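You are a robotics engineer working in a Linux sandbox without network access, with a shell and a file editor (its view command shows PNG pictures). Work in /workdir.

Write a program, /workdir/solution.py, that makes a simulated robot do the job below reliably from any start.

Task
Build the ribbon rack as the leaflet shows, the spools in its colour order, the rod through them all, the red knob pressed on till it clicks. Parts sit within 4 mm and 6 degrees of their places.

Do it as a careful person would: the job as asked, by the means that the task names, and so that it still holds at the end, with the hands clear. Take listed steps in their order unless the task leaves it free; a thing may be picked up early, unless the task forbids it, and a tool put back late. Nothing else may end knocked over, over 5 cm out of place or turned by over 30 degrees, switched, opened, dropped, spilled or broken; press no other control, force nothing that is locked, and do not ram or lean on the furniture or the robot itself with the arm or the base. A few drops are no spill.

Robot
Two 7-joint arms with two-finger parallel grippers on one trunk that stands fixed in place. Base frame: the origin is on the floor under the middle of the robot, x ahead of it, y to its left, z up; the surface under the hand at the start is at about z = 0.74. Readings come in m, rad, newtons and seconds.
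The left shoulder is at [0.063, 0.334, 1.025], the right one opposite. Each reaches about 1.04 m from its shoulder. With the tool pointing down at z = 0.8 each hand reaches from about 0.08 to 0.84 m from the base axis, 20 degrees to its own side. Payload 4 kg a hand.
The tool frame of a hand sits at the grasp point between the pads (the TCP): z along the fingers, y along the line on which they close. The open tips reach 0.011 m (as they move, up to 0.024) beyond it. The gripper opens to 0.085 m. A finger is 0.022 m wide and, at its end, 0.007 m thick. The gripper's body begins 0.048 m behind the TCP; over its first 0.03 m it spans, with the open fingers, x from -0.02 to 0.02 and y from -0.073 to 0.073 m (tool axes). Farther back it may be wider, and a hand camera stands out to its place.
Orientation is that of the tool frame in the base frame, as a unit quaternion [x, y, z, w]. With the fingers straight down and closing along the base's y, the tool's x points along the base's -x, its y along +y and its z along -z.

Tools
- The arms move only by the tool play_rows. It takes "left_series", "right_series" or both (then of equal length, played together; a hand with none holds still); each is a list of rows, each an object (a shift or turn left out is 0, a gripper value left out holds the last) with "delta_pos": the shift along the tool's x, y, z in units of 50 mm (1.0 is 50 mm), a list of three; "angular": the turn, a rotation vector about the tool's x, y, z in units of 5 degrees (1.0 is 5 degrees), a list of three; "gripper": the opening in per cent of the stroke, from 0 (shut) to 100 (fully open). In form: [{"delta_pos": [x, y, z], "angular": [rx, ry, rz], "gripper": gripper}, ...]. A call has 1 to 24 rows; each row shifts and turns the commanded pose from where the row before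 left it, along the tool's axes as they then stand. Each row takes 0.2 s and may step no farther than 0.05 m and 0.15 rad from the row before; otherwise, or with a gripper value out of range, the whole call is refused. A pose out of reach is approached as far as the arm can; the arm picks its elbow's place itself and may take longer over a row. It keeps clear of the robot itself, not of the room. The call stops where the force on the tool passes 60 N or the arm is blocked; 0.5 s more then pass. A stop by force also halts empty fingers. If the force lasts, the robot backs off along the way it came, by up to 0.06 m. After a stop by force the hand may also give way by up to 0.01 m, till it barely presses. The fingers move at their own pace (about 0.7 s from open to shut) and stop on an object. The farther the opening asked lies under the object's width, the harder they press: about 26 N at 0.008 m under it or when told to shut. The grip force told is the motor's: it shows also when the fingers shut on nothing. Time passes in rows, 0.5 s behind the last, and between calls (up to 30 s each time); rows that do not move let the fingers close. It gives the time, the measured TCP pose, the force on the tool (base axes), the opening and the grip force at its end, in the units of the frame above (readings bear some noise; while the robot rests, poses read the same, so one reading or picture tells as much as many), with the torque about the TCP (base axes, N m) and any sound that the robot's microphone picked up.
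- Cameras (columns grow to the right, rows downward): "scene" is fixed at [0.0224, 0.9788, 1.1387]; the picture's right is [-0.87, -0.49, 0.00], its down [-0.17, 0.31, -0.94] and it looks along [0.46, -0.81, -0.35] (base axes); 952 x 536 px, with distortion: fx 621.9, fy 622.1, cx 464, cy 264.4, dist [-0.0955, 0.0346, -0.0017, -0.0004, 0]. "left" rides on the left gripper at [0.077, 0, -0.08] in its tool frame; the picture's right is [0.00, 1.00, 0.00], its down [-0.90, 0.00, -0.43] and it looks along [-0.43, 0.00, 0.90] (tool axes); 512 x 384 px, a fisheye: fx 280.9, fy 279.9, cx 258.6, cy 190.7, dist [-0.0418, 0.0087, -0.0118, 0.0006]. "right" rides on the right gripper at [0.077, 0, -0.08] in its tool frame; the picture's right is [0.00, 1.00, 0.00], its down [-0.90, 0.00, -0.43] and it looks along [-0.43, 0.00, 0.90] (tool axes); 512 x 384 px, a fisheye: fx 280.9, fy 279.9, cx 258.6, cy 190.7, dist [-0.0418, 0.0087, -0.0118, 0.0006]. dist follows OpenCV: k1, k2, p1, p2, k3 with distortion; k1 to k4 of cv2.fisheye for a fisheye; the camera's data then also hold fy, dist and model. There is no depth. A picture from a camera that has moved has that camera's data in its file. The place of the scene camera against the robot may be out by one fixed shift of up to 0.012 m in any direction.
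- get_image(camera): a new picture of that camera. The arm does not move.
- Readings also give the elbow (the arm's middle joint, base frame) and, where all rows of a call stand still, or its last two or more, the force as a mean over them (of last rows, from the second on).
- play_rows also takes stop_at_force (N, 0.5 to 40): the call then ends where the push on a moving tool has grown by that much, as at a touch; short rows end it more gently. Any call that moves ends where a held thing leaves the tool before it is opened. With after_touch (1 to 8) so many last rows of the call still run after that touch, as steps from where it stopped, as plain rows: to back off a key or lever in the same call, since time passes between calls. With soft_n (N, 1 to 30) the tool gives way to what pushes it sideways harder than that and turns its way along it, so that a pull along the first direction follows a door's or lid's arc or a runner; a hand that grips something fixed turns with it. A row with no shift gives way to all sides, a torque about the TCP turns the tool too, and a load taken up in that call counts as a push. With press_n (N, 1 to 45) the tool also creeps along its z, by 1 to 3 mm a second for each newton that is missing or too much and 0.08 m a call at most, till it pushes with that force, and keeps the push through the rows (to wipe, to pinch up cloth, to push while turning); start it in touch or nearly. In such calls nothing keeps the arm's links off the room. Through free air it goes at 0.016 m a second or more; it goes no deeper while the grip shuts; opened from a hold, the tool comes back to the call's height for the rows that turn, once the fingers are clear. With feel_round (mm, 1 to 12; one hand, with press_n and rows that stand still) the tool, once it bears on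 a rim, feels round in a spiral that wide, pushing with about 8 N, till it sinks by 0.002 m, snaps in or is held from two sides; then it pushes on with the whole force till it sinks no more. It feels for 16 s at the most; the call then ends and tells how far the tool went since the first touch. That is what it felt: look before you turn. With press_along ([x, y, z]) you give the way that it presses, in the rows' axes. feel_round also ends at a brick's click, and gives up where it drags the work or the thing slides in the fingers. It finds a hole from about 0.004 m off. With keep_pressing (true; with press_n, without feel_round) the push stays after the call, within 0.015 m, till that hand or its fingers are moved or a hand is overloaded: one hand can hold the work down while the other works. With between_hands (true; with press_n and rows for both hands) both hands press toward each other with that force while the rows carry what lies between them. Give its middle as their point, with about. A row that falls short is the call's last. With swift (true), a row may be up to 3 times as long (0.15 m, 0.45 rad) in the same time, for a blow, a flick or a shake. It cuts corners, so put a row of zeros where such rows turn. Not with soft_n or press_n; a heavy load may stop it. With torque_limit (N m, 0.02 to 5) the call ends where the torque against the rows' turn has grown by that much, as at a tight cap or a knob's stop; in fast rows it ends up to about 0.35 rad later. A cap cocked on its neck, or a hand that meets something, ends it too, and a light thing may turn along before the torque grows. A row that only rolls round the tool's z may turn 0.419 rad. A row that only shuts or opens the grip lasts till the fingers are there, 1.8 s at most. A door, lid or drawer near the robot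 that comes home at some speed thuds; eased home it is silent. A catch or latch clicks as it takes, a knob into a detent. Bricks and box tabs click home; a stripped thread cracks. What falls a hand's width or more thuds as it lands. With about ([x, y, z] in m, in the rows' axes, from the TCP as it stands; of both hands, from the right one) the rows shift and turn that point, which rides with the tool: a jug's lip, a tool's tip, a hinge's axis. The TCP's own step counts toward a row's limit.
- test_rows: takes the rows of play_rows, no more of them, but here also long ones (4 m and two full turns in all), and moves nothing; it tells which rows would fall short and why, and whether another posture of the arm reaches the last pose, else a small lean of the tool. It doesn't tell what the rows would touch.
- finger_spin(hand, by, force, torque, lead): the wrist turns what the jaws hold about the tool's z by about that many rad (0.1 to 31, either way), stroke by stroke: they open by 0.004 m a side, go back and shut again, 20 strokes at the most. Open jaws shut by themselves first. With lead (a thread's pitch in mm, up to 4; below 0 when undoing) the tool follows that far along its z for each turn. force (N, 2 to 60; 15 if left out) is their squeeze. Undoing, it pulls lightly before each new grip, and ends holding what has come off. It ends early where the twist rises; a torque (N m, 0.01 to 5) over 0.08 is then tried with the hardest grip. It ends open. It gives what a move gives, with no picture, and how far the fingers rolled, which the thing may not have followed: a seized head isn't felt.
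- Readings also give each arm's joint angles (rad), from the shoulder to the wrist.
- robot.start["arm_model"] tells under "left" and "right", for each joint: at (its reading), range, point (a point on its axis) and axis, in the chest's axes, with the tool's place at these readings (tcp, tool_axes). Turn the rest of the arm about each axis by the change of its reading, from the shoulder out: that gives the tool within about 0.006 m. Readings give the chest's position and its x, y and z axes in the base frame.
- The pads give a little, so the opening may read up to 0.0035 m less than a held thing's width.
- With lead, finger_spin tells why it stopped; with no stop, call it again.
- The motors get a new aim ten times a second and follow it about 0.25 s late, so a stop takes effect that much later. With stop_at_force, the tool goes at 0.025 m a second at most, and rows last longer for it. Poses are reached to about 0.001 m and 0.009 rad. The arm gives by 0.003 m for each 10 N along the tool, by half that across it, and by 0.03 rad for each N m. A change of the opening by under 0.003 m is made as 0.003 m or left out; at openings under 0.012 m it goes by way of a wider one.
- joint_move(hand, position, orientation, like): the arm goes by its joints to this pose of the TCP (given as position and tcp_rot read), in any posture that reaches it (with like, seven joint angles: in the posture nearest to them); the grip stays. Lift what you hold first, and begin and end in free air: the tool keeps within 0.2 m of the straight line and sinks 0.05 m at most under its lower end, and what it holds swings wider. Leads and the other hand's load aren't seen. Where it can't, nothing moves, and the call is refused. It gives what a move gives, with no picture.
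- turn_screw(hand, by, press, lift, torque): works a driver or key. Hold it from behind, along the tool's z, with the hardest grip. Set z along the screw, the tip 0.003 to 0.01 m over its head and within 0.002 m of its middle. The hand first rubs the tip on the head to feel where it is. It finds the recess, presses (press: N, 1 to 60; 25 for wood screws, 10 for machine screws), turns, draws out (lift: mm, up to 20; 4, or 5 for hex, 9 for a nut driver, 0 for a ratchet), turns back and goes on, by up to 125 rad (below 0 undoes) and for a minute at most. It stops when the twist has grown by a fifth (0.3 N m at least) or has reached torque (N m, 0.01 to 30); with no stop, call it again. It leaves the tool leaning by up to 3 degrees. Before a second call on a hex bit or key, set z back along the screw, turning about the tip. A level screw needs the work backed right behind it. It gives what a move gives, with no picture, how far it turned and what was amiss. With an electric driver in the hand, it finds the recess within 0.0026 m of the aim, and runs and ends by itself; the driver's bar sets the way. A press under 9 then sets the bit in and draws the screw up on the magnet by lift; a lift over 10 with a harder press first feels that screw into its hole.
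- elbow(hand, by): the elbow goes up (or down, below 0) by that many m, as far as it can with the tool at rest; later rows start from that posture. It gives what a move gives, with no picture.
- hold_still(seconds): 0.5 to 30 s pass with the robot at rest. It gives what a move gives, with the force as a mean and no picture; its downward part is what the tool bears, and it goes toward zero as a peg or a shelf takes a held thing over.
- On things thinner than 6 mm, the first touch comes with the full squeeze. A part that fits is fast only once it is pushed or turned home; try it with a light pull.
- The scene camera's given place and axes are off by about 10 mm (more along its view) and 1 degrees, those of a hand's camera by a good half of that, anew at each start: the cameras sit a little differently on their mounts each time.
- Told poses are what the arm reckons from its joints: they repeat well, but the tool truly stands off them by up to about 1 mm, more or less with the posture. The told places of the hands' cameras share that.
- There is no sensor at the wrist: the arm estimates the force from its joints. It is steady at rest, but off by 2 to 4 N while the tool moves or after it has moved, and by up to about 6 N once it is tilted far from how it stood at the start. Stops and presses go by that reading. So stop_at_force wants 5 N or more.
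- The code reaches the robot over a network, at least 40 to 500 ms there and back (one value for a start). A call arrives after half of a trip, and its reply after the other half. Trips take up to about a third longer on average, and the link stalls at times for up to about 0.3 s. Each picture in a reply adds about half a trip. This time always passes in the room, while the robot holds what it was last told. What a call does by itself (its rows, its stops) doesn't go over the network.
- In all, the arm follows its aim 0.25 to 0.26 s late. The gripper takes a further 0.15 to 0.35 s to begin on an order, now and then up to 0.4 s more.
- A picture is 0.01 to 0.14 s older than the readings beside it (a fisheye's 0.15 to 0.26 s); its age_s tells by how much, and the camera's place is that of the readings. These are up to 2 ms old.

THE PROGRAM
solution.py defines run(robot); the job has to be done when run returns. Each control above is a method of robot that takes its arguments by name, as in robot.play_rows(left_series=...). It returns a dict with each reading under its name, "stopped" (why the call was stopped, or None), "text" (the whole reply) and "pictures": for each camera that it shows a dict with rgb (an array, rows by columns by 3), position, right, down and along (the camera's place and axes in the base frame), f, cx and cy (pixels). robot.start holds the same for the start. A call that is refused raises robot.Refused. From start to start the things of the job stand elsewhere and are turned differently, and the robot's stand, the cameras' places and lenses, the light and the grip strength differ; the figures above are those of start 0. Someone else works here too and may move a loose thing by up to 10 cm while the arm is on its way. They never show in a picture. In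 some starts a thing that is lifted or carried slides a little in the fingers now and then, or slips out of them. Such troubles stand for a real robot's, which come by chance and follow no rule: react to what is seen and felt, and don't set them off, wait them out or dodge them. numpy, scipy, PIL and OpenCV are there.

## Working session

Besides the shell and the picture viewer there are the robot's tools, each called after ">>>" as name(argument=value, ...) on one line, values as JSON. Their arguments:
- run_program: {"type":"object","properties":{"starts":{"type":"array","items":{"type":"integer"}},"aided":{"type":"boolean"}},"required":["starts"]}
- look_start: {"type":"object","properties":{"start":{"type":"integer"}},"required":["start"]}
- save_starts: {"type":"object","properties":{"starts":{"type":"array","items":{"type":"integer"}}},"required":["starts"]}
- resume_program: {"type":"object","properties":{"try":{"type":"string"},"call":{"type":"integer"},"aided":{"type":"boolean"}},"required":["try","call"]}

Start 0 reads:
clock: 0.0
left_position: [0.5035, 0.3983, 0.9894]
left_tcp_rot: [0.0, 1.0, 0.0, 0.001]
left_contact_force: [0.0, 0.0, 0.0]
left_wrist_torque: [0.0, 0.0, 0.0]
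left_grip_width: 0.0853
left_finger_force: 0.0
left_joint angles: [0.599, 0.611, 1.25, 1.599, -0.59, 1.365, -2.419]
left_elbow: [0.2691, 0.1991, 1.3661]
right_position: [0.4472, -0.1075, 1.0854]
right_tcp_rot: [0.001, 1.0, 0.0, 0.001]
right_contact_force: [0.0, 0.0, 0.0]
right_wrist_torque: [0.0, 0.0, 0.0]
right_grip_width: 0.0853
right_finger_force: 0.0
right_joint angles: [0.154, 0.374, -0.557, 1.326, 0.195, 1.494, 2.447]
right_elbow: [0.2101, -0.313, 1.4181]
chest position: [-0.0001, 0.0001, 1.0248]
chest axes: [[1.0, 0.0, 0.0], [0.0, 1.0, 0.0], [0.0, 0.0, 1.0]]
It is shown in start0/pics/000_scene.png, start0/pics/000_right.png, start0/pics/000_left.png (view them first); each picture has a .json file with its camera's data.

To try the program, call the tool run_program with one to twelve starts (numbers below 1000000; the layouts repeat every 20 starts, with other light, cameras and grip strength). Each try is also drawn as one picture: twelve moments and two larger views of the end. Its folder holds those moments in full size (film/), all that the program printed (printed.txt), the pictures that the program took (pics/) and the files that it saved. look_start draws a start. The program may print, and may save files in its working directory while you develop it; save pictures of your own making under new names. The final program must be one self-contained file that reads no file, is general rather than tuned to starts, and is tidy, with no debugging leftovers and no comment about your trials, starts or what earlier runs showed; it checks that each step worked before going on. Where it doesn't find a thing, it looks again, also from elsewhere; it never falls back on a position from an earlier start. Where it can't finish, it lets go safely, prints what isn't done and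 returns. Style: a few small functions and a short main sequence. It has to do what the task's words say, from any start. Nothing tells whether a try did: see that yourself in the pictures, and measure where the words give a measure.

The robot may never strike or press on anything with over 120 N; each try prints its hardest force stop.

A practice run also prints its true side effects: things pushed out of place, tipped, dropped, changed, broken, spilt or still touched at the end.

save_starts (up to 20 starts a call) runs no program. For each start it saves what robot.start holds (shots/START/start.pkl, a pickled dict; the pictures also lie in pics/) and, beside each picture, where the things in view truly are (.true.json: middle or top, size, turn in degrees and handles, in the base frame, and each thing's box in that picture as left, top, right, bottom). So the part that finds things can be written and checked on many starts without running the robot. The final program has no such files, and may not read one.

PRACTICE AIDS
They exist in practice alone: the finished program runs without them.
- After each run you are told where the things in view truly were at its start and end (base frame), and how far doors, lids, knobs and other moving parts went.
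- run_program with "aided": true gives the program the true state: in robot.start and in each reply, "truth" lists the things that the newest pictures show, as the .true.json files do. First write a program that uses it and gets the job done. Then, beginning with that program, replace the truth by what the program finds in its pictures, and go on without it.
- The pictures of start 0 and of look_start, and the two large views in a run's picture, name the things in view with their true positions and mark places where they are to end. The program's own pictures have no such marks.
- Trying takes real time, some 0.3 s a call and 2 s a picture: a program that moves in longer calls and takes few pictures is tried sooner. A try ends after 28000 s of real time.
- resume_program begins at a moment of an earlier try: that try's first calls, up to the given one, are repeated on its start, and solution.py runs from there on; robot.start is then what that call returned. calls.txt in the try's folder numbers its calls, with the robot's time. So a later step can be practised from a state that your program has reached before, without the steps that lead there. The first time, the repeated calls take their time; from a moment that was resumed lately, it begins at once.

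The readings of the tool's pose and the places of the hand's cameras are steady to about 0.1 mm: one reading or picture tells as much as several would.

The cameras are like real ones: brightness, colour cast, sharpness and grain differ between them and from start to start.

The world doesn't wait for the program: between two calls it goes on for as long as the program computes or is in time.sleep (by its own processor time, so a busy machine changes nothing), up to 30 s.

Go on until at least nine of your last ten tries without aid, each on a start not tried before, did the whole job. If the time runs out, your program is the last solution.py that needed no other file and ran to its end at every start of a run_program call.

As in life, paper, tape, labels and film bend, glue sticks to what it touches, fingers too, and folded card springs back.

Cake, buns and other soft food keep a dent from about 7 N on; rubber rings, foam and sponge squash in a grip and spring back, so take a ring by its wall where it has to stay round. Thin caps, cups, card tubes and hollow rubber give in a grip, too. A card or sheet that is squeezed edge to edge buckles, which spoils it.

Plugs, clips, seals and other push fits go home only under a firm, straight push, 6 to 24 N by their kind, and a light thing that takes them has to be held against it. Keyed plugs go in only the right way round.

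```bash
cd /workdir && ls -laR . | head -50 && cat start0/pics/*.json && nproc && free -g && python3 -c "import cv2, scipy, numpy; print(cv2.__version__, scipy.__version__, numpy.__version__)"
```

```text
.:
total 16
drwxr-xr-x  4 agent agent 4096 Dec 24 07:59 .
drwxr-xr-x 22 root  root  4096 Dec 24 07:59 ..
drwxr-xr-x  2 agent agent 4096 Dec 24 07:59 pics
drwxr-xr-x  3 agent agent 4096 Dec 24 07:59 start0

./pics:
total 8
drwxr-xr-x 2 agent agent 4096 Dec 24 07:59 .
drwxr-xr-x 4 agent agent 4096 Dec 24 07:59 ..

./start0:
total 12
drwxr-xr-x 3 agent agent 4096 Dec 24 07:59 .
drwxr-xr-x 4 agent agent 4096 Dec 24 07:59 ..
drwxr-xr-x 2 agent agent 4096 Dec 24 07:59 pics

./start0/pics:
total 1132
drwxr-xr-x 2 agent agent   4096 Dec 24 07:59 .
drwxr-xr-x 3 agent agent   4096 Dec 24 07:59 ..
-rw-r--r-- 1 agent agent    271 Jan  1  1970 000_left.json
-rw-r--r-- 1 agent agent 252887 Jan  1  1970 000_left.png
-rw-r--r-- 1 agent agent    273 Jan  1  1970 000_right.json
-rw-r--r-- 1 agent agent 273543 Jan  1  1970 000_right.png
-rw-r--r-- 1 agent agent    277 Jan  1  1970 000_scene.json
-rw-r--r-- 1 agent agent 608842 Jan  1  1970 000_scene.png
{"position": [0.4264, 0.3979, 1.069], "right": [-0.0001, 1.0, 0.0023], "down": [0.9018, -0.0009, 0.4323], "along": [0.4323, 0.002, -0.9018], "f": 280.9, "cx": 258.6, "cy": 190.7, "fy": 279.9, "dist": [-0.0418, 0.0087, -0.0118, 0.0006], "model": "fisheye", "age_s": 0.251}{"position": [0.3693, -0.1075, 1.1656], "right": [0.0007, 1.0, 0.0021], "down": [0.9019, -0.0016, 0.4319], "along": [0.4319, 0.0016, -0.9019], "f": 280.9, "cx": 258.6, "cy": 190.7, "fy": 279.9, "dist": [-0.0418, 0.0087, -0.0118, 0.0006], "model": "fisheye", "age_s": 0.204}{"position": [0.0224, 0.9788, 1.1387], "right": [-0.8706, -0.492, 0.0], "down": [-0.1736, 0.3072, -0.9357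], "along": [0.4604, -0.8146, -0.3529], "f": 621.9, "cx": 464.0, "cy": 264.4, "fy": 622.1, "dist": [-0.0955, 0.0346, -0.0017, -0.0004, 0], "model": "radial", "age_s": 0.04}2
               total        used        free      shared  buff/cache   available
Mem:               3           0           3           0           0           3
Swap:              0           0           0
4.12.0 1.16.1 2.3.5
```

View /workdir/start0/pics/000_scene.png

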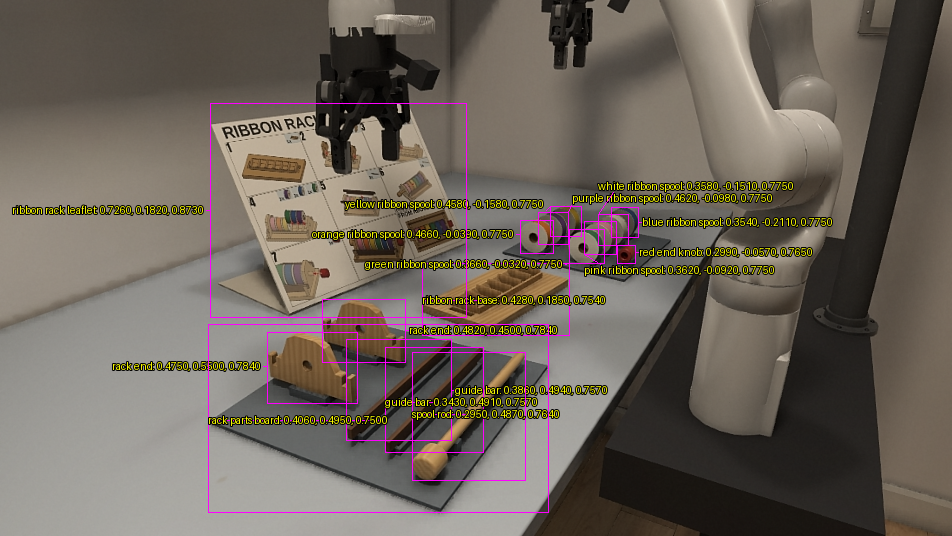

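View /workdir/start0/pics/000_right.png

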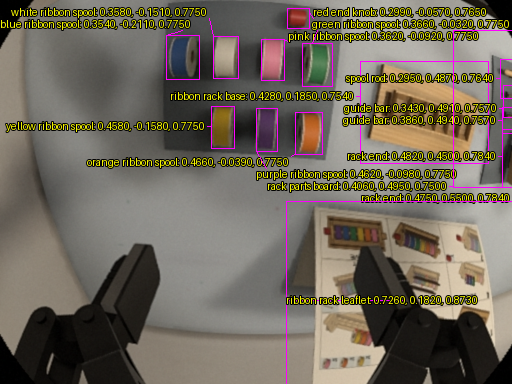

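View /workdir/start0/pics/000_left.png

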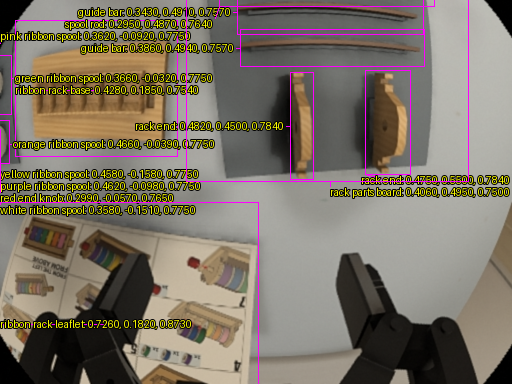

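>>> save_starts(starts=[0,1,2,3,4,5,6,7,8,9,10,11,12,13,14,15,16,17,18,19])

```text
shots/0: start.pkl, pics/000_scene.true.json, pics/000_right.true.json, pics/000_left.true.json
shots/1: start.pkl, pics/000_scene.true.json, pics/000_right.true.json, pics/000_left.true.json
shots/2: start.pkl, pics/000_scene.true.json, pics/000_right.true.json, pics/000_left.true.json
shots/3: start.pkl, pics/000_scene.true.json, pics/000_right.true.json, pics/000_left.true.json
shots/4: start.pkl, pics/000_scene.true.json, pics/000_right.true.json, pics/000_left.true.json
shots/5: start.pkl, pics/000_scene.true.json, pics/000_right.true.json, pics/000_left.true.json
shots/6: start.pkl, pics/000_scene.true.json, pics/000_right.true.json, pics/000_left.true.json
shots/7: start.pkl, pics/000_scene.true.json, pics/000_right.true.json, pics/000_left.true.json
shots/8: start.pkl, pics/000_scene.true.json, pics/000_right.true.json, pics/000_left.true.json
shots/9: start.pkl, pics/000_scene.true.json, pics/000_right.true.json, pics/000_left.true.json
shots/10: start.pkl, pics/000_scene.true.json, pics/000_right.true.json, pics/000_left.true.json
shots/11: start.pkl, pics/000_scene.true.json, pics/000_right.true.json, pics/000_left.true.json
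shots/12: start.pkl, pics/000_scene.true.json, pics/000_right.true.json, pics/000_left.true.json
shots/13: start.pkl, pics/000_scene.true.json, pics/000_right.true.json, pics/000_left.true.json
shots/14: start.pkl, pics/000_scene.true.json, pics/000_right.true.json, pics/000_left.true.json
shots/15: start.pkl, pics/000_scene.true.json, pics/000_right.true.json, pics/000_left.true.json
shots/16: start.pkl, pics/000_scene.true.json, pics/000_right.true.json, pics/000_left.true.json
shots/17: start.pkl, pics/000_scene.true.json, pics/000_right.true.json, pics/000_left.true.json
shots/18: start.pkl, pics/000_scene.true.json, pics/000_right.true.json, pics/000_left.true.json
shots/19: start.pkl, pics/000_scene.true.json, pics/000_right.true.json, pics/000_left.true.json
```

```bash
cd /workdir && ls -R shots/0 && cat shots/0/pics/000_scene.true.json && python3 -c "
import pickle
s=pickle.load(open('shots/0/start.pkl','rb'))
for k,v in s.items():
    if k=='pictures':
        for c,p in v.items(): print(c,{a:(b if a!='rgb' else b.shape) for a,b in p.items()})
    else: print(k,':',v)
"
```

```text
shots/0:
pics
start.pkl

shots/0/pics:
000_left.json
000_left.png
000_left.true.json
000_right.json
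000_right.png
000_right.true.json
000_scene.json
000_scene.png
000_scene.true.json
{"time_s": 0.0, "things": [{"name": "ribbon rack base", "centre": [0.428, 0.185, 0.754], "size": [0.224, 0.124, 0.029], "yaw": -97.0, "tilt": 0, "foot_top_z": [0.74, 0.769], "box": [422, 263, 569, 335]}, {"name": "rack end", "centre": [0.475, 0.55, 0.784], "size": [0.01, 0.116, 0.076], "yaw": -86.0, "tilt": 0, "foot_top_z": [0.746, 0.822], "box": [267, 332, 357, 403]}, {"name": "guide bar", "centre": [0.386, 0.494, 0.757], "size": [0.212, 0.005, 0.022], "yaw": -86.0, "tilt": 0, "foot_top_z": [0.746, 0.768], "box": [346, 339, 451, 440]}, {"name": "rack end", "centre": [0.482, 0.45, 0.784], "size": [0.01, 0.116, 0.076], "yaw": -86.0, "tilt": 0, "foot_top_z": [0.746, 0.822], "box": [322, 299, 405, 362]}, {"name": "guide bar", "centre": [0.343, 0.491, 0.757], "size": [0.212, 0.005, 0.022], "yaw": -86.0, "tilt": 0, "foot_top_z": [0.746, 0.768], "box": [385, 347, 483, 452]}, {"name": "pink ribbon spool", "centre": [0.362, -0.092, 0.775], "size": [0.058, 0.058, 0.024], "yaw": 176.0, "tilt": 90, "foot_top_z": [0.745, 0.805], "box": [584, 221, 616, 254]}, {"name": "orange ribbon spool", "centre": [0.466, -0.039, 0.775], "size": [0.058, 0.058, 0.024], "yaw": 176.0, "tilt": 90, "foot_top_z": [0.745, 0.805], "box": [520, 220, 553, 253]}, {"name": "yellow ribbon spool", "centre": [0.458, -0.158, 0.775], "size": [0.058, 0.058, 0.024], "yaw": 176.0, "tilt": 90, "foot_top_z": [0.745, 0.805], "box": [550, 206, 581, 236]}, {"name": "green ribbon spool", "centre": [0.366, -0.032, 0.775], "size": [0.058, 0.058, 0.024], "yaw": 176.0, "tilt": 90, "foot_top_z": [0.745, 0.805], "box": [569, 229, 604, 263]}, {"name": "blue ribbon spool", "centre": [0.354, -0.211, 0.775], "size": [0.058, 0.058, 0.024], "yaw": 176.0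, "tilt": 90, "foot_top_z": [0.745, 0.805], "box": [611, 207, 638, 237]}, {"name": "purple ribbon spool", "centre": [0.462, -0.098, 0.775], "size": [0.058, 0.058, 0.024], "yaw": 176.0, "tilt": 90, "foot_top_z": [0.745, 0.805], "box": [538, 212, 568, 244]}, {"name": "spool rod", "centre": [0.295, 0.487, 0.764], "size": [0.026, 0.026, 0.242], "yaw": -100.0, "tilt": 90, "foot_top_z": [0.751, 0.777], "box": [412, 352, 525, 480]}, {"name": "red end knob", "centre": [0.299, -0.057, 0.765], "size": [0.026, 0.026, 0.024], "yaw": 86.0, "tilt": 90, "foot_top_z": [0.752, 0.778], "box": [617, 245, 635, 263]}, {"name": "rack parts board", "centre": [0.406, 0.495, 0.75], "size": [0.28, 0.28, 0.021], "yaw": -86.0, "tilt": 0, "foot_top_z": [0.74, 0.761], "box": [208, 324, 548, 512]}, {"name": "white ribbon spool", "centre": [0.358, -0.151, 0.775], "size": [0.058, 0.058, 0.024], "yaw": 176.0, "tilt": 90, "foot_top_z": [0.745, 0.805], "box": [598, 214, 628, 245]}, {"name": "ribbon rack leaflet", "centre": [0.726, 0.182, 0.873], "size": [0.42, 0.193, 0.265], "yaw": -98.0, "tilt": 0, "foot_top_z": [0.74, 1.005], "box": [210, 103, 466, 317]}]}stopped : None
text : clock: 0.0
left_position: [0.5035, 0.3983, 0.9894]
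left_tcp_rot: [0.0, 1.0, 0.0, 0.001]
left_contact_force: [0.0, 0.0, 0.0]
left_wrist_torque: [0.0, 0.0, 0.0]
left_grip_width: 0.0853
left_finger_force: 0.0
left_joint angles: [0.599, 0.611, 1.25, 1.599, -0.59, 1.365, -2.419]
left_elbow: [0.2691, 0.1991, 1.3661]
right_position: [0.4472, -0.1075, 1.0854]
right_tcp_rot: [0.001, 1.0, 0.0, 0.001]
right_contact_force: [0.0, 0.0, 0.0]
right_wrist_torque: [0.0, 0.0, 0.0]
right_grip_width: 0.0853
right_finger_force: 0.0
right_joint angles: [0.154, 0.374, -0.557, 1.326, 0.195, 1.494, 2.447]
right_elbow: [0.2101, -0.313, 1.4181]
chest position: [-0.0001, 0.0001, 1.0248]
chest axes: [[1.0, 0.0, 0.0], [0.0, 1.0, 0.0], [0.0, 0.0, 1.0]]
clock : 0.0
left_position : [0.5035, 0.3983, 0.9894]
left_tcp_rot : [0.0, 1.0, 0.0, 0.001]
left_contact_force : [0.0, 0.0, 0.0]
left_wrist_torque : [0.0, 0.0, 0.0]
left_grip_width : 0.0853
left_finger_force : 0.0
left_joint angles : [0.599, 0.611, 1.25, 1.599, -0.59, 1.365, -2.419]
left_elbow : [0.2691, 0.1991, 1.3661]
right_position : [0.4472, -0.1075, 1.0854]
right_tcp_rot : [0.001, 1.0, 0.0, 0.001]
right_contact_force : [0.0, 0.0, 0.0]
right_wrist_torque : [0.0, 0.0, 0.0]
right_grip_width : 0.0853
right_finger_force : 0.0
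right_joint angles : [0.154, 0.374, -0.557, 1.326, 0.195, 1.494, 2.447]
right_elbow : [0.2101, -0.313, 1.4181]
chest position : [-0.0001, 0.0001, 1.0248]
chest axes : [[1.0, 0.0, 0.0], [0.0, 1.0, 0.0], [0.0, 0.0, 1.0]]
scene {'position': array([0.0224, 0.9788, 1.1387]), 'right': array([-0.8706, -0.492 ,  0.    ]), 'down': array([-0.1736,  0.3072, -0.9357]), 'along': array([ 0.4604, -0.8146, -0.3529]), 'f': 621.9, 'cx': 464.0, 'cy': 264.4, 'fy': 622.1, 'dist': array([-0.0955,  0.0346, -0.0017, -0.0004,  0.    ]), 'model': 'radial', 'age_s': 0.04, 'rgb': (536, 952, 3)}
right {'position': array([ 0.3693, -0.1075,  1.1656]), 'right': array([7.0e-04, 1.0e+00, 2.1e-03]), 'down': array([ 0.9019, -0.0016,  0.4319]), 'along': array([ 0.4319,  0.0016, -0.9019]), 'f': 280.9, 'cx': 258.6, 'cy': 190.7, 'fy': 279.9, 'dist': array([-0.0418,  0.0087, -0.0118,  0.0006]), 'model': 'fisheye', 'age_s': 0.204, 'rgb': (384, 512, 3)}
left {'position': array([0.4264, 0.3979, 1.069 ]), 'right': array([-1.0e-04,  1.0e+00,  2.3e-03]), 'down': array([ 9.018e-01, -9.000e-04,  4.323e-01]), 'along': array([ 0.4323,  0.002 , -0.9018]), 'f': 280.9, 'cx': 258.6, 'cy': 190.7, 'fy': 279.9, 'dist': array([-0.0418,  0.0087, -0.0118,  0.0006]), 'model': 'fisheye', 'age_s': 0.251, 'rgb': (384, 512, 3)}
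arm_model : {'left': {'at': [0.5983, 0.61034, 1.25035, 1.5982, -0.58992, 1.36485, -2.41885], 'range': [[-3.05433, 3.05433], [-2.19911, 2.19911], [-3.05433, 3.05433], [0.03491, 2.53073], [-3.05433, 3.05433], [-2.04204, 2.04204], [-3.05433, 3.05433]], 'point': [[0.06, 0.33, -0.1284], [0.063, 0.3344, 0.0], [0.1662, 0.2718, 0.1724], [0.2688, 0.1994, 0.3413], [0.4249, 0.3299, 0.2956], [0.5029, 0.3984, 0.2741], [0.5033, 0.3983, 0.1066]], 'axis': [[0.0, 0.0, -1.0], [0.5632, 0.8263, 0.0], [0.4736, -0.3228, 0.8195], [-0.4653, 0.6983, 0.5439], [0.7346, 0.6475, -0.2029], [-0.6614, 0.7501, -0.0009], [0.0019, 0.0005, -1.0]], 'slides': [False, False, False, False, False, False, False], 'tcp': [0.5035, 0.3984, -0.0354], 'tool_axes': [[-1.0, 0.0001, -0.0019], [0.0001, 1.0, 0.0005], [0.0019, 0.0005, -1.0]]}, 'right': {'at': [0.15376, 0.37437, -0.55659, 1.32662, 0.19583, 1.49348, 2.44695], 'range': [[-3.05433, 3.05433], [-2.19911, 2.19911], [-3.05433, 3.05433], [0.03491, 2.53073], [-3.05433, 3.05433], [-2.04204, 2.04204], [-3.05433, 3.05433]], 'point': [[0.06, -0.33, -0.1284], [0.0608, -0.3353, 0.0], [0.1378, -0.3298, 0.1958], [0.2099, -0.3132, 0.3929], [0.3658, -0.1754, 0.3782], [0.4469, -0.1078, 0.3701], [0.447, -0.1076, 0.2027]], 'axis': [[0.0, 0.0, 1.0], [-0.1532, 0.9882, 0.0], [-0.3613, -0.056, -0.9308], [-0.616, 0.7637, 0.1932], [-0.7666, -0.6376, 0.0762], [-0.6395, 0.7688, -0.0009], [-0.0014, 0.0, 1.0]], 'slides': [False, False, False, False, False, False, False], 'tcp': [0.4472, -0.1076, 0.0606], 'tool_axes': [[-1.0, 0.0009, -0.0014], [0.0009, 1.0, 0.0], [0.0014, 0.0, -1.0]]}}
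```

```bash
cd /workdir && cat > lay.py <<'E'
import pickle,json,numpy as np
for i in range(20):
    s=pickle.load(open(f'shots/{i}/start.pkl','rb'))
    T={}
    for c in ['scene','left','right']:
        for t in json.load(open(f'shots/{i}/pics/000_{c}.true.json'))['things']:
            T[(t['name'],tuple(t['centre']))]=t
    print('==',i,'L',s['left_position'],s['left_tcp_rot'],'R',s['right_position'],s['right_tcp_rot'],'chest',s['chest position'],'scene',s['pictures']['scene']['position'],s['pictures']['scene']['along'])
    for k in sorted(T):
        t=T[k]; print('   ',t['name'],t['centre'],t['size'],t['yaw'],t['tilt'],t['foot_top_z'],{a:b for a,b in t.items() if a not in('name','centre','size','yaw','tilt','foot_top_z','box')})
E
python3 lay.py | head -110; python3 lay.py | grep -E "==|rack base|leaflet|board"
```

```text
== 0 L [0.5035, 0.3983, 0.9894] [0.0, 1.0, 0.0, 0.001] R [0.4472, -0.1075, 1.0854] [0.001, 1.0, 0.0, 0.001] chest [-0.0001, 0.0001, 1.0248] scene [0.0224 0.9788 1.1387] [ 0.4604 -0.8146 -0.3529]
    blue ribbon spool [0.354, -0.211, 0.775] [0.058, 0.058, 0.024] 176.0 90 [0.745, 0.805] {}
    green ribbon spool [0.366, -0.032, 0.775] [0.058, 0.058, 0.024] 176.0 90 [0.745, 0.805] {}
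    guide bar [0.343, 0.491, 0.757] [0.212, 0.005, 0.022] -86.0 0 [0.746, 0.768] {}
    guide bar [0.386, 0.494, 0.757] [0.212, 0.005, 0.022] -86.0 0 [0.746, 0.768] {}
    orange ribbon spool [0.466, -0.039, 0.775] [0.058, 0.058, 0.024] 176.0 90 [0.745, 0.805] {}
    pink ribbon spool [0.362, -0.092, 0.775] [0.058, 0.058, 0.024] 176.0 90 [0.745, 0.805] {}
    purple ribbon spool [0.462, -0.098, 0.775] [0.058, 0.058, 0.024] 176.0 90 [0.745, 0.805] {}
    rack end [0.475, 0.55, 0.784] [0.01, 0.116, 0.076] -86.0 0 [0.746, 0.822] {}
    rack end [0.482, 0.45, 0.784] [0.01, 0.116, 0.076] -86.0 0 [0.746, 0.822] {}
    rack parts board [0.406, 0.495, 0.75] [0.28, 0.28, 0.021] -86.0 0 [0.74, 0.761] {}
    red end knob [0.299, -0.057, 0.765] [0.026, 0.026, 0.024] 86.0 90 [0.752, 0.778] {}
    ribbon rack base [0.428, 0.185, 0.754] [0.224, 0.124, 0.029] -97.0 0 [0.74, 0.769] {}
    ribbon rack leaflet [0.726, 0.182, 0.873] [0.42, 0.193, 0.265] -98.0 0 [0.74, 1.005] {}
    spool rod [0.295, 0.487, 0.764] [0.026, 0.026, 0.242] -100.0 90 [0.751, 0.777] {}
    white ribbon spool [0.358, -0.151, 0.775] [0.058, 0.058, 0.024] 176.0 90 [0.745, 0.805] {}
    yellow ribbon spool [0.458, -0.158, 0.775] [0.058, 0.058, 0.024] 176.0 90 [0.745, 0.805] {}
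== 1 L [0.5131, 0.1797, 1.0425] [0.001, 1.0, 0.0, 0.001] R [0.4222, -0.1826, 1.0833] [-0.001, 1.0, 0.001, 0.001] chest [0.0001, -0.0001, 1.0248] scene [0.178  0.8693 1.1793] [ 0.3313 -0.8421 -0.4256]
    blue ribbon spool [0.472, -0.347, 0.775] [0.058, 0.058, 0.024] -167.0 90 [0.745, 0.805] {}
    green ribbon spool [0.432, -0.171, 0.775] [0.058, 0.058, 0.024] -167.0 90 [0.745, 0.805] {}
    guide bar [0.438, 0.372, 0.757] [0.212, 0.005, 0.022] -96.0 0 [0.746, 0.768] {}
    guide bar [0.482, 0.368, 0.757] [0.212, 0.005, 0.022] -96.0 0 [0.746, 0.768] {}
    orange ribbon spool [0.53, -0.149, 0.775] [0.058, 0.058, 0.024] -167.0 90 [0.745, 0.805] {}
    pink ribbon spool [0.445, -0.23, 0.775] [0.058, 0.058, 0.024] -167.0 90 [0.745, 0.805] {}
    purple ribbon spool [0.543, -0.208, 0.775] [0.058, 0.058, 0.024] -167.0 90 [0.745, 0.805] {}
    rack end [0.569, 0.309, 0.784] [0.01, 0.116, 0.076] -96.0 0 [0.746, 0.822] {}
    rack end [0.579, 0.408, 0.784] [0.01, 0.116, 0.076] -96.0 0 [0.746, 0.822] {}
    rack parts board [0.502, 0.366, 0.75] [0.28, 0.28, 0.021] -96.0 0 [0.74, 0.761] {}
    red end knob [0.375, -0.215, 0.765] [0.026, 0.026, 0.024] 103.0 90 [0.752, 0.778] {}
    ribbon rack base [0.545, 0.071, 0.754] [0.224, 0.124, 0.029] -91.0 0 [0.74, 0.769] {}
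    ribbon spool board [0.481, -0.253, 0.75] [0.26, 0.24, 0.019] -77.0 0 [0.74, 0.759] {}
    spool rod [0.391, 0.377, 0.764] [0.026, 0.026, 0.242] -110.0 90 [0.751, 0.777] {}
    white ribbon spool [0.459, -0.288, 0.775] [0.058, 0.058, 0.024] -167.0 90 [0.745, 0.805] {}
    yellow ribbon spool [0.556, -0.267, 0.775] [0.058, 0.058, 0.024] -167.0 90 [0.745, 0.805] {}
== 2 L [0.442, 0.1266, 1.046] [0.0, 1.0, 0.0, 0.0] R [0.4748, -0.2651, 1.0214] [0.0, 1.0, 0.0, 0.001] chest [-0.0001, 0.0, 1.0249] scene [0.0052 0.8644 1.1435] [ 0.4577 -0.8234 -0.3353]
    blue ribbon spool [0.33, -0.355, 0.775] [0.058, 0.058, 0.024] 169.0 90 [0.745, 0.805] {}
    green ribbon spool [0.364, -0.178, 0.775] [0.058, 0.058, 0.024] 169.0 90 [0.745, 0.805] {}
    guide bar [0.345, 0.321, 0.757] [0.212, 0.005, 0.022] -98.0 0 [0.746, 0.768] {}
    guide bar [0.389, 0.315, 0.757] [0.212, 0.005, 0.022] -98.0 0 [0.746, 0.768] {}
    orange ribbon spool [0.462, -0.197, 0.775] [0.058, 0.058, 0.024] 169.0 90 [0.745, 0.805] {}
    pink ribbon spool [0.353, -0.237, 0.775] [0.058, 0.058, 0.024] 169.0 90 [0.745, 0.805] {}
    purple ribbon spool [0.451, -0.256, 0.775] [0.058, 0.058, 0.024] 169.0 90 [0.745, 0.805] {}
    rack end [0.473, 0.253, 0.784] [0.01, 0.116, 0.076] -98.0 0 [0.746, 0.822] {}
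    rack end [0.487, 0.352, 0.784] [0.01, 0.116, 0.076] -98.0 0 [0.746, 0.822] {}
    red end knob [0.294, -0.195, 0.765] [0.026, 0.026, 0.024] 80.0 90 [0.752, 0.778] {}
    ribbon rack base [0.425, 0.02, 0.754] [0.224, 0.124, 0.029] -87.0 0 [0.74, 0.769] {}
    ribbon rack leaflet [0.7, 0.016, 0.873] [0.42, 0.193, 0.265] -85.0 0 [0.74, 1.005] {}
    ribbon spool board [0.376, -0.272, 0.75] [0.26, 0.24, 0.019] -101.0 0 [0.74, 0.759] {}
    spool rod [0.298, 0.328, 0.764] [0.026, 0.026, 0.242] -112.0 90 [0.751, 0.777] {}
    white ribbon spool [0.341, -0.296, 0.775] [0.058, 0.058, 0.024] 169.0 90 [0.745, 0.805] {}
    yellow ribbon spool [0.439, -0.315, 0.775] [0.058, 0.058, 0.024] 169.0 90 [0.745, 0.805] {}
== 3 L [0.4786, 0.2575, 1.0009] [-0.001, 1.0, 0.0, 0.0] R [0.5283, -0.1265, 1.0013] [-0.001, 1.0, 0.001, 0.0] chest [0.0001, 0.0001, 1.0249] scene [0.0093 0.884  1.2198] [ 0.5575 -0.7101 -0.43  ]
    blue ribbon spool [0.483, -0.246, 0.775] [0.058, 0.058, 0.024] -165.0 90 [0.745, 0.805] {}
    green ribbon spool [0.436, -0.072, 0.775] [0.058, 0.058, 0.024] -165.0 90 [0.745, 0.805] {}
    guide bar [0.436, 0.454, 0.757] [0.212, 0.005, 0.022] -90.0 0 [0.746, 0.768] {}
    guide bar [0.48, 0.454, 0.757] [0.212, 0.005, 0.022] -90.0 0 [0.746, 0.768] {}
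    orange ribbon spool [0.533, -0.046, 0.775] [0.058, 0.058, 0.024] -165.0 90 [0.745, 0.805] {}
    pink ribbon spool [0.452, -0.13, 0.775] [0.058, 0.058, 0.024] -165.0 90 [0.745, 0.805] {}
    purple ribbon spool [0.549, -0.104, 0.775] [0.058, 0.058, 0.024] -165.0 90 [0.745, 0.805] {}
    rack end [0.572, 0.404, 0.784] [0.01, 0.116, 0.076] -90.0 0 [0.746, 0.822] {}
    rack end [0.572, 0.504, 0.784] [0.01, 0.116, 0.076] -90.0 0 [0.746, 0.822] {}
    rack parts board [0.5, 0.454, 0.75] [0.28, 0.28, 0.021] -90.0 0 [0.74, 0.761] {}
    red end knob [0.381, -0.118, 0.765] [0.026, 0.026, 0.024] 106.0 90 [0.752, 0.778] {}
    ribbon rack base [0.538, 0.176, 0.754] [0.224, 0.124, 0.029] -89.0 0 [0.74, 0.769] {}
    ribbon spool board [0.488, -0.152, 0.75] [0.26, 0.24, 0.019] -75.0 0 [0.74, 0.759] {}
    spool rod [0.388, 0.454, 0.764] [0.026, 0.026, 0.242] -104.0 90 [0.751, 0.777] {}
    white ribbon spool [0.468, -0.188, 0.775] [0.058, 0.058, 0.024] -165.0 90 [0.745, 0.805] {}
    yellow ribbon spool [0.564, -0.162, 0.775] [0.058, 0.058, 0.024] -165.0 90 [0.745, 0.805] {}
== 4 L [0.4327, 0.1562, 1.0666] [0.0, 1.0, -0.001, 0.0] R [0.4754, -0.264, 1.0758] [0.0, 1.0, 0.0, 0.001] chest [0.0, -0.0, 1.0248] scene [0.0556 0.8042 1.2423] [ 0.4585 -0.7525 -0.4729]
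    blue ribbon spool [0.418, -0.322, 0.775] [0.058, 0.058, 0.024] -174.0 90 [0.745, 0.805] {}
    green ribbon spool [0.398, -0.143, 0.775] [0.058, 0.058, 0.024] -174.0 90 [0.745, 0.805] {}
    guide bar [0.38, 0.355, 0.757] [0.212, 0.005, 0.022] -79.0 0 [0.746, 0.768] {}
    guide bar [0.423, 0.364, 0.757] [0.212, 0.005, 0.022] -79.0 0 [0.746, 0.768] {}
    orange ribbon spool [0.497, -0.132, 0.775] [0.058, 0.058, 0.024] -174.0 90 [0.745, 0.805] {}
    pink ribbon spool [0.404, -0.203, 0.775] [0.058, 0.058, 0.024] -174.0 90 [0.745, 0.805] {}
    purple ribbon spool [0.504, -0.192, 0.775] [0.058, 0.058, 0.024] -174.0 90 [0.745, 0.805] {}
    rack end [0.504, 0.431, 0.784] [0.01, 0.116, 0.076] -79.0 0 [0.746, 0.822] {}
    rack end [0.523, 0.333, 0.784] [0.01, 0.116, 0.076] -79.0 0 [0.746, 0.822] {}
    rack parts board [0.443, 0.368, 0.75] [0.28, 0.28, 0.021] -79.0 0 [0.74, 0.761] {}
    red end knob [0.336, -0.181, 0.765] [0.026, 0.026, 0.024] 97.0 90 [0.752, 0.778] {}
    ribbon rack base [0.477, 0.062, 0.754] [0.224, 0.124, 0.029] -87.0 0 [0.74, 0.769] {}
    ribbon spool board [0.437, -0.23, 0.75] [0.26, 0.24, 0.019] -84.0 0 [0.74, 0.759] {}
    spool rod [0.333, 0.346, 0.764] [0.026, 0.026, 0.242] -93.0 90 [0.751, 0.777] {}
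    white ribbon spool [0.411, -0.263, 0.775] [0.058, 0.058, 0.024] -174.0 90 [0.745, 0.805] {}
    yellow ribbon spool [0.511, -0.251, 0.775] [0.058, 0.058, 0.024] -174.0 90 [0.745, 0.805] {}
== 5 L [0.5064, 0.1966, 1.0147] [0.0, 1.0, 0.0, 0.0] R [0.4773, -0.2614, 1.0649] [0.0, 1.0, 0.0, 0.002] chest [-0.0001, -0.0001, 1.0248] scene [-0.1711  1.149   1.2019] [ 0.472  -0.8359 -0.2803]
    blue ribbon spool [0.45, -0.323, 0.775] [0.058, 0.058, 0.024] -163.0 90 [0.745, 0.805] {}
    green ribbon spool [0.396, -0.151, 0.775] [0.058, 0.058, 0.024] -163.0 90 [0.745, 0.805] {}
    guide bar [0.39, 0.377, 0.757] [0.212, 0.005, 0.022] -90.0 0 [0.746, 0.768] {}
    guide bar [0.434, 0.377, 0.757] [0.212, 0.005, 0.022] -90.0 0 [0.746, 0.768] {}
    orange ribbon spool [0.492, -0.121, 0.775] [0.058, 0.058, 0.024] -163.0 90 [0.745, 0.805] {}
    pink ribbon spool [0.414, -0.208, 0.775] [0.058, 0.058, 0.024] -163.0 90 [0.745, 0.805] {}
    purple ribbon spool [0.51, -0.178, 0.775] [0.058, 0.058, 0.024] -163.0 90 [0.745, 0.805] {}
    rack end [0.526, 0.428, 0.784] [0.01, 0.116, 0.076] -90.0 0 [0.746, 0.822] {}
    rack end [0.527, 0.328, 0.784] [0.01, 0.116, 0.076] -90.0 0 [0.746, 0.822] {}
    rack parts board [0.454, 0.377, 0.75] [0.28, 0.28, 0.021] -90.0 0 [0.74, 0.761] {}
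    red end knob [0.342, -0.199, 0.765] [0.026, 0.026, 0.024] 108.0 90 [0.752, 0.778] {}
    ribbon rack base [0.496, 0.069, 0.754] [0.224, 0.124, 0.029] -94.0 0 [0.74, 0.769] {}
    ribbon spool board [0.451, -0.228, 0.75] [0.26, 0.24, 0.019] -73.0 0 [0.74, 0.759] {}
    spool rod [0.342, 0.377, 0.764] [0.026, 0.026, 0.242] -104.0 90 [0.751, 0.777] {}
    white ribbon spool [0.432, -0.265, 0.775] [0.058, 0.058, 0.024] -163.0 90 [0.745, 0.805] {}
    yellow ribbon spool [0.527, -0.236, 0.775] [0.058, 0.058, 0.024] -163.0 90 [0.745, 0.805] {}
== 6 L [0.5232, 0.1495, 0.9925] [0.0, 1.0, 0.0, 0.001] R [0.495, -0.2245, 1.0152] [0.0, 1.0, 0.0, 0.001] chest [-0.0, 0.0, 1.0248] scene [-0.0927  0.8029  1.0813] [ 0.6542 -0.71   -0.2605]
    blue ribbon spool [0.432, -0.306, 0.775] [0.058, 0.058, 0.024] 166.0 90 [0.745, 0.805] {}
    green ribbon spool [0.475, -0.132, 0.775] [0.058, 0.058, 0.024] 166.0 90 [0.745, 0.805] {}
    guide bar [0.433, 0.367, 0.757] [0.212, 0.005, 0.022] -88.0 0 [0.746, 0.768] {}
    guide bar [0.477, 0.368, 0.757] [0.212, 0.005, 0.022] -88.0 0 [0.746, 0.768] {}
    orange ribbon spool [0.572, -0.156, 0.775] [0.058, 0.058, 0.024] 166.0 90 [0.745, 0.805] {}
    pink ribbon spool [0.461, -0.19, 0.775] [0.058, 0.058, 0.024] 166.0 90 [0.745, 0.805] {}
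    purple ribbon spool [0.558, -0.214, 0.775] [0.058, 0.058, 0.024] 166.0 90 [0.745, 0.805] {}
== 0 L [0.5035, 0.3983, 0.9894] [0.0, 1.0, 0.0, 0.001] R [0.4472, -0.1075, 1.0854] [0.001, 1.0, 0.0, 0.001] chest [-0.0001, 0.0001, 1.0248] scene [0.0224 0.9788 1.1387] [ 0.4604 -0.8146 -0.3529]
    rack parts board [0.406, 0.495, 0.75] [0.28, 0.28, 0.021] -86.0 0 [0.74, 0.761] {}
    ribbon rack base [0.428, 0.185, 0.754] [0.224, 0.124, 0.029] -97.0 0 [0.74, 0.769] {}
    ribbon rack leaflet [0.726, 0.182, 0.873] [0.42, 0.193, 0.265] -98.0 0 [0.74, 1.005] {}
== 1 L [0.5131, 0.1797, 1.0425] [0.001, 1.0, 0.0, 0.001] R [0.4222, -0.1826, 1.0833] [-0.001, 1.0, 0.001, 0.001] chest [0.0001, -0.0001, 1.0248] scene [0.178  0.8693 1.1793] [ 0.3313 -0.8421 -0.4256]
    rack parts board [0.502, 0.366, 0.75] [0.28, 0.28, 0.021] -96.0 0 [0.74, 0.761] {}
    ribbon rack base [0.545, 0.071, 0.754] [0.224, 0.124, 0.029] -91.0 0 [0.74, 0.769] {}
    ribbon spool board [0.481, -0.253, 0.75] [0.26, 0.24, 0.019] -77.0 0 [0.74, 0.759] {}
== 2 L [0.442, 0.1266, 1.046] [0.0, 1.0, 0.0, 0.0] R [0.4748, -0.2651, 1.0214] [0.0, 1.0, 0.0, 0.001] chest [-0.0001, 0.0, 1.0249] scene [0.0052 0.8644 1.1435] [ 0.4577 -0.8234 -0.3353]
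    ribbon rack base [0.425, 0.02, 0.754] [0.224, 0.124, 0.029] -87.0 0 [0.74, 0.769] {}
    ribbon rack leaflet [0.7, 0.016, 0.873] [0.42, 0.193, 0.265] -85.0 0 [0.74, 1.005] {}
    ribbon spool board [0.376, -0.272, 0.75] [0.26, 0.24, 0.019] -101.0 0 [0.74, 0.759] {}
== 3 L [0.4786, 0.2575, 1.0009] [-0.001, 1.0, 0.0, 0.0] R [0.5283, -0.1265, 1.0013] [-0.001, 1.0, 0.001, 0.0] chest [0.0001, 0.0001, 1.0249] scene [0.0093 0.884  1.2198] [ 0.5575 -0.7101 -0.43  ]
    rack parts board [0.5, 0.454, 0.75] [0.28, 0.28, 0.021] -90.0 0 [0.74, 0.761] {}
    ribbon rack base [0.538, 0.176, 0.754] [0.224, 0.124, 0.029] -89.0 0 [0.74, 0.769] {}
    ribbon spool board [0.488, -0.152, 0.75] [0.26, 0.24, 0.019] -75.0 0 [0.74, 0.759] {}
== 4 L [0.4327, 0.1562, 1.0666] [0.0, 1.0, -0.001, 0.0] R [0.4754, -0.264, 1.0758] [0.0, 1.0, 0.0, 0.001] chest [0.0, -0.0, 1.0248] scene [0.0556 0.8042 1.2423] [ 0.4585 -0.7525 -0.4729]
    rack parts board [0.443, 0.368, 0.75] [0.28, 0.28, 0.021] -79.0 0 [0.74, 0.761] {}
    ribbon rack base [0.477, 0.062, 0.754] [0.224, 0.124, 0.029] -87.0 0 [0.74, 0.769] {}
    ribbon spool board [0.437, -0.23, 0.75] [0.26, 0.24, 0.019] -84.0 0 [0.74, 0.759] {}
== 5 L [0.5064, 0.1966, 1.0147] [0.0, 1.0, 0.0, 0.0] R [0.4773, -0.2614, 1.0649] [0.0, 1.0, 0.0, 0.002] chest [-0.0001, -0.0001, 1.0248] scene [-0.1711  1.149   1.2019] [ 0.472  -0.8359 -0.2803]
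    rack parts board [0.454, 0.377, 0.75] [0.28, 0.28, 0.021] -90.0 0 [0.74, 0.761] {}
    ribbon rack base [0.496, 0.069, 0.754] [0.224, 0.124, 0.029] -94.0 0 [0.74, 0.769] {}
    ribbon spool board [0.451, -0.228, 0.75] [0.26, 0.24, 0.019] -73.0 0 [0.74, 0.759] {}
== 6 L [0.5232, 0.1495, 0.9925] [0.0, 1.0, 0.0, 0.001] R [0.495, -0.2245, 1.0152] [0.0, 1.0, 0.0, 0.001] chest [-0.0, 0.0, 1.0248] scene [-0.0927  0.8029  1.0813] [ 0.6542 -0.71   -0.2605]
    ribbon rack base [0.546, 0.075, 0.754] [0.224, 0.124, 0.029] -99.0 0 [0.74, 0.769] {}
    ribbon rack leaflet [0.8, 0.061, 0.873] [0.42, 0.193, 0.265] -85.0 0 [0.74, 1.005] {}
    ribbon spool board [0.482, -0.226, 0.75] [0.26, 0.24, 0.019] -104.0 0 [0.74, 0.759] {}
== 7 L [0.5144, 0.1761, 1.0388] [-0.002, 1.0, 0.0, 0.0] R [0.4707, -0.2713, 1.0744] [-0.001, 1.0, 0.0, 0.001] chest [0.0, 0.0001, 1.0248] scene [0.156  0.9106 1.125 ] [ 0.36   -0.8714 -0.3333]
    rack parts board [0.507, 0.385, 0.75] [0.28, 0.28, 0.021] -87.0 0 [0.74, 0.761] {}
    ribbon rack base [0.545, 0.06, 0.754] [0.224, 0.124, 0.029] -71.0 0 [0.74, 0.769] {}
    ribbon spool board [0.488, -0.235, 0.75] [0.26, 0.24, 0.019] -87.0 0 [0.74, 0.759] {}
== 8 L [0.5159, 0.1709, 1.0222] [-0.001, 1.0, 0.0, 0.0] R [0.4761, -0.2609, 0.9966] [-0.001, 1.0, -0.001, 0.0] chest [0.0001, 0.0001, 1.0248] scene [0.3857 0.9267 1.0711] [ 0.0568 -0.9616 -0.2684]
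    ribbon rack base [0.438, 0.07, 0.754] [0.224, 0.124, 0.029] -94.0 0 [0.74, 0.769] {}
    ribbon rack leaflet [0.717, 0.09, 0.873] [0.42, 0.193, 0.265] -104.0 0 [0.74, 1.005] {}
    ribbon spool board [0.394, -0.218, 0.75] [0.26, 0.24, 0.019] -91.0 0 [0.74, 0.759] {}
== 9 L [0.4539, 0.076, 1.0694] [-0.001, 1.0, 0.0, 0.0] R [0.5461, -0.3439, 1.0138] [0.0, 1.0, 0.0, 0.0] chest [0.0, 0.0001, 1.0248] scene [ 0.1172 -0.5126  1.6302] [ 0.2731  0.4132 -0.8687]
    ribbon rack base [0.436, 0.039, 0.754] [0.224, 0.124, 0.029] -96.0 0 [0.74, 0.769] {}
    ribbon rack leaflet [0.706, 0.01, 0.873] [0.42, 0.193, 0.265] -84.0 0 [0.74, 1.005] {}
    ribbon spool board [0.396, -0.278, 0.75] [0.26, 0.24, 0.019] -95.0 0 [0.74, 0.759] {}
== 10 L [0.4255, 0.1747, 1.0682] [0.0, 1.0, 0.0, 0.0] R [0.4369, -0.143, 1.0714] [-0.002, 1.0, 0.0, 0.0] chest [0.0001, -0.0001, 1.0249] scene [0.2155 0.9509 1.1299] [ 0.2169 -0.9098 -0.3538]
    ribbon rack base [0.421, 0.11, 0.754] [0.224, 0.124, 0.029] -105.0 0 [0.74, 0.769] {}
    ribbon rack leaflet [0.71, 0.11, 0.873] [0.42, 0.193, 0.265] -96.0 0 [0.74, 1.005] {}
    ribbon spool board [0.388, -0.2, 0.75] [0.26, 0.24, 0.019] -67.0 0 [0.74, 0.759] {}
== 11 L [0.4357, 0.148, 1.066] [-0.001, 1.0, 0.0, 0.002] R [0.4636, -0.2842, 1.0662] [-0.001, 1.0, 0.0, 0.001] chest [0.0, 0.0, 1.0247] scene [0.0169 0.8319 1.2859] [ 0.3776 -0.7788 -0.5009]
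    ribbon rack base [0.44, 0.072, 0.754] [0.224, 0.124, 0.029] -87.0 0 [0.74, 0.769] {}
    ribbon rack leaflet [0.733, 0.077, 0.873] [0.42, 0.193, 0.265] -85.0 0 [0.74, 1.005] {}
    ribbon spool board [0.387, -0.224, 0.75] [0.26, 0.24, 0.019] -76.0 0 [0.74, 0.759] {}
== 12 L [0.4973, 0.2199, 1.0432] [-0.001, 1.0, 0.0, 0.0] R [0.4439, -0.1193, 1.0819] [0.0, 1.0, 0.0, 0.001] chest [0.0002, 0.0001, 1.025] scene [0.0568 0.9128 1.1263] [ 0.4574 -0.8221 -0.3389]
    ribbon rack base [0.472, 0.133, 0.754] [0.224, 0.124, 0.029] -80.0 0 [0.74, 0.769] {}
    ribbon rack leaflet [0.758, 0.115, 0.873] [0.42, 0.193, 0.265] -94.0 0 [0.74, 1.005] {}
    ribbon spool board [0.438, -0.193, 0.75] [0.26, 0.24, 0.019] -76.0 0 [0.74, 0.759] {}
== 13 L [0.5091, 0.189, 0.9821] [0.001, 1.0, 0.0, 0.001] R [0.4225, -0.1823, 1.0649] [0.0, 1.0, 0.001, 0.001] chest [0.0, -0.0001, 1.0248] scene [0.187  0.9082 1.1917] [ 0.2978 -0.8599 -0.4145]
    rack parts board [0.498, 0.388, 0.75] [0.28, 0.28, 0.021] -85.0 0 [0.74, 0.761] {}
    ribbon rack base [0.541, 0.064, 0.754] [0.224, 0.124, 0.029] -99.0 0 [0.74, 0.769] {}
    ribbon spool board [0.483, -0.239, 0.75] [0.26, 0.24, 0.019] -111.0 0 [0.74, 0.759] {}
== 14 L [0.4403, 0.1323, 1.0589] [-0.001, 1.0, 0.0, 0.0] R [0.4692, -0.2745, 1.0066] [0.0, 1.0, 0.0, 0.001] chest [0.0001, -0.0, 1.025] scene [0.0969 0.9001 1.1061] [ 0.3741 -0.8692 -0.3233]
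    ribbon rack base [0.445, 0.062, 0.754] [0.224, 0.124, 0.029] -93.0 0 [0.74, 0.769] {}
    ribbon rack leaflet [0.708, 0.074, 0.873] [0.42, 0.193, 0.265] -91.0 0 [0.74, 1.005] {}
    ribbon spool board [0.402, -0.236, 0.75] [0.26, 0.24, 0.019] -103.0 0 [0.74, 0.759] {}
== 15 L [0.419, 0.1889, 1.0734] [-0.001, 1.0, 0.0, 0.0] R [0.4269, -0.1706, 1.0819] [-0.001, 1.0, 0.0, 0.0] chest [0.0, -0.0, 1.0249] scene [ 0.1231 -0.1729  1.7814] [ 0.2514  0.2733 -0.9285]
    ribbon rack base [0.425, 0.107, 0.754] [0.224, 0.124, 0.029] -95.0 0 [0.74, 0.769] {}
    ribbon rack leaflet [0.697, 0.129, 0.873] [0.42, 0.193, 0.265] -81.0 0 [0.74, 1.005] {}
    ribbon spool board [0.376, -0.185, 0.75] [0.26, 0.24, 0.019] -105.0 0 [0.74, 0.759] {}
== 16 L [0.4547, 0.0699, 1.0856] [-0.001, 1.0, 0.001, 0.0] R [0.502, -0.3317, 1.0209] [0.0, 1.0, -0.001, 0.0] chest [-0.0002, 0.0, 1.025] scene [0.2293 0.8262 1.2471] [ 0.2232 -0.8512 -0.475 ]
    ribbon rack base [0.488, 0.011, 0.754] [0.224, 0.124, 0.029] -87.0 0 [0.74, 0.769] {}
    ribbon rack leaflet [0.757, 0.018, 0.873] [0.42, 0.193, 0.265] -91.0 0 [0.74, 1.005] {}
    ribbon spool board [0.428, -0.295, 0.75] [0.26, 0.24, 0.019] -70.0 0 [0.74, 0.759] {}
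== 17 L [0.4458, 0.1125, 1.066] [-0.001, 1.0, 0.001, -0.001] R [0.4583, -0.2924, 1.0833] [0.0, 1.0, 0.0, 0.001] chest [-0.0, 0.0, 1.0249] scene [0.1587 0.8771 1.2438] [ 0.3194 -0.8263 -0.4639]
    rack parts board [0.496, 0.367, 0.75] [0.28, 0.28, 0.021] -97.0 0 [0.74, 0.761] {}
    ribbon rack base [0.541, 0.056, 0.754] [0.224, 0.124, 0.029] -78.0 0 [0.74, 0.769] {}
    ribbon spool board [0.475, -0.245, 0.75] [0.26, 0.24, 0.019] -88.0 0 [0.74, 0.759] {}
== 18 L [0.5288, 0.1237, 0.9864] [0.0, 1.0, 0.0, 0.001] R [0.4508, -0.3043, 1.0404] [0.0, 1.0, 0.0, 0.001] chest [-0.0001, -0.0, 1.0248] scene [0.3452 0.8442 1.2186] [ 0.1414 -0.8772 -0.4588]
    ribbon rack base [0.487, 0.024, 0.754] [0.224, 0.124, 0.029] -80.0 0 [0.74, 0.769] {}
    ribbon rack leaflet [0.781, 0.027, 0.873] [0.42, 0.193, 0.265] -96.0 0 [0.74, 1.005] {}
    ribbon spool board [0.435, -0.268, 0.75] [0.26, 0.24, 0.019] -78.0 0 [0.74, 0.759] {}
== 19 L [0.4459, 0.1119, 1.0714] [-0.001, 1.0, 0.0, 0.0] R [0.4277, -0.1693, 1.064] [0.0, 1.0, 0.0, 0.0] chest [-0.0, -0.0001, 1.025] scene [0.2901 0.8751 1.2794] [ 0.2051 -0.8206 -0.5334]
    rack parts board [0.505, 0.365, 0.75] [0.28, 0.28, 0.021] -98.0 0 [0.74, 0.761] {}
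    ribbon rack base [0.532, 0.071, 0.754] [0.224, 0.124, 0.029] -99.0 0 [0.74, 0.769] {}
    ribbon spool board [0.489, -0.232, 0.75] [0.26, 0.24, 0.019] -96.0 0 [0.74, 0.759] {}Traceback (most recent call last):
  File "/workdir/lay.py", line 8, in <module>
    print('==',i,'L',s['left_position'],s['left_tcp_rot'],'R',s['right_position'],s['right_tcp_rot'],'chest',s['chest position'],'scene',s['pictures']['scene']['position'],s['pictures']['scene']['along'])
    ~~~~~^^^^^^^^^^^^^^^^^^^^^^^^^^^^^^^^^^^^^^^^^^^^^^^^^^^^^^^^^^^^^^^^^^^^^^^^^^^^^^^^^^^^^^^^^^^^^^^^^^^^^^^^^^^^^^^^^^^^^^^^^^^^^^^^^^^^^^^^^^^^^^^^^^^^^^^^^^^^^^^^^^^^^^^^^^^^^^^^^^^^^^^^^^^^^^^^^^^
BrokenPipeError: [Errno 32] Broken pipe
```

```bash
cd /workdir && mkdir -p v && python3 -c "
import cv2,numpy as np
ims=[cv2.resize(cv2.imread(f'shots/{i}/pics/000_scene.png'),(476,268),interpolation=cv2.INTER_AREA) for i in range(20)]
cv2.imwrite('v/all_scene.png',np.vstack([np.hstack(ims[r*4:r*4+4]) for r in range(5)]))
"
```

```text
(no output)
```

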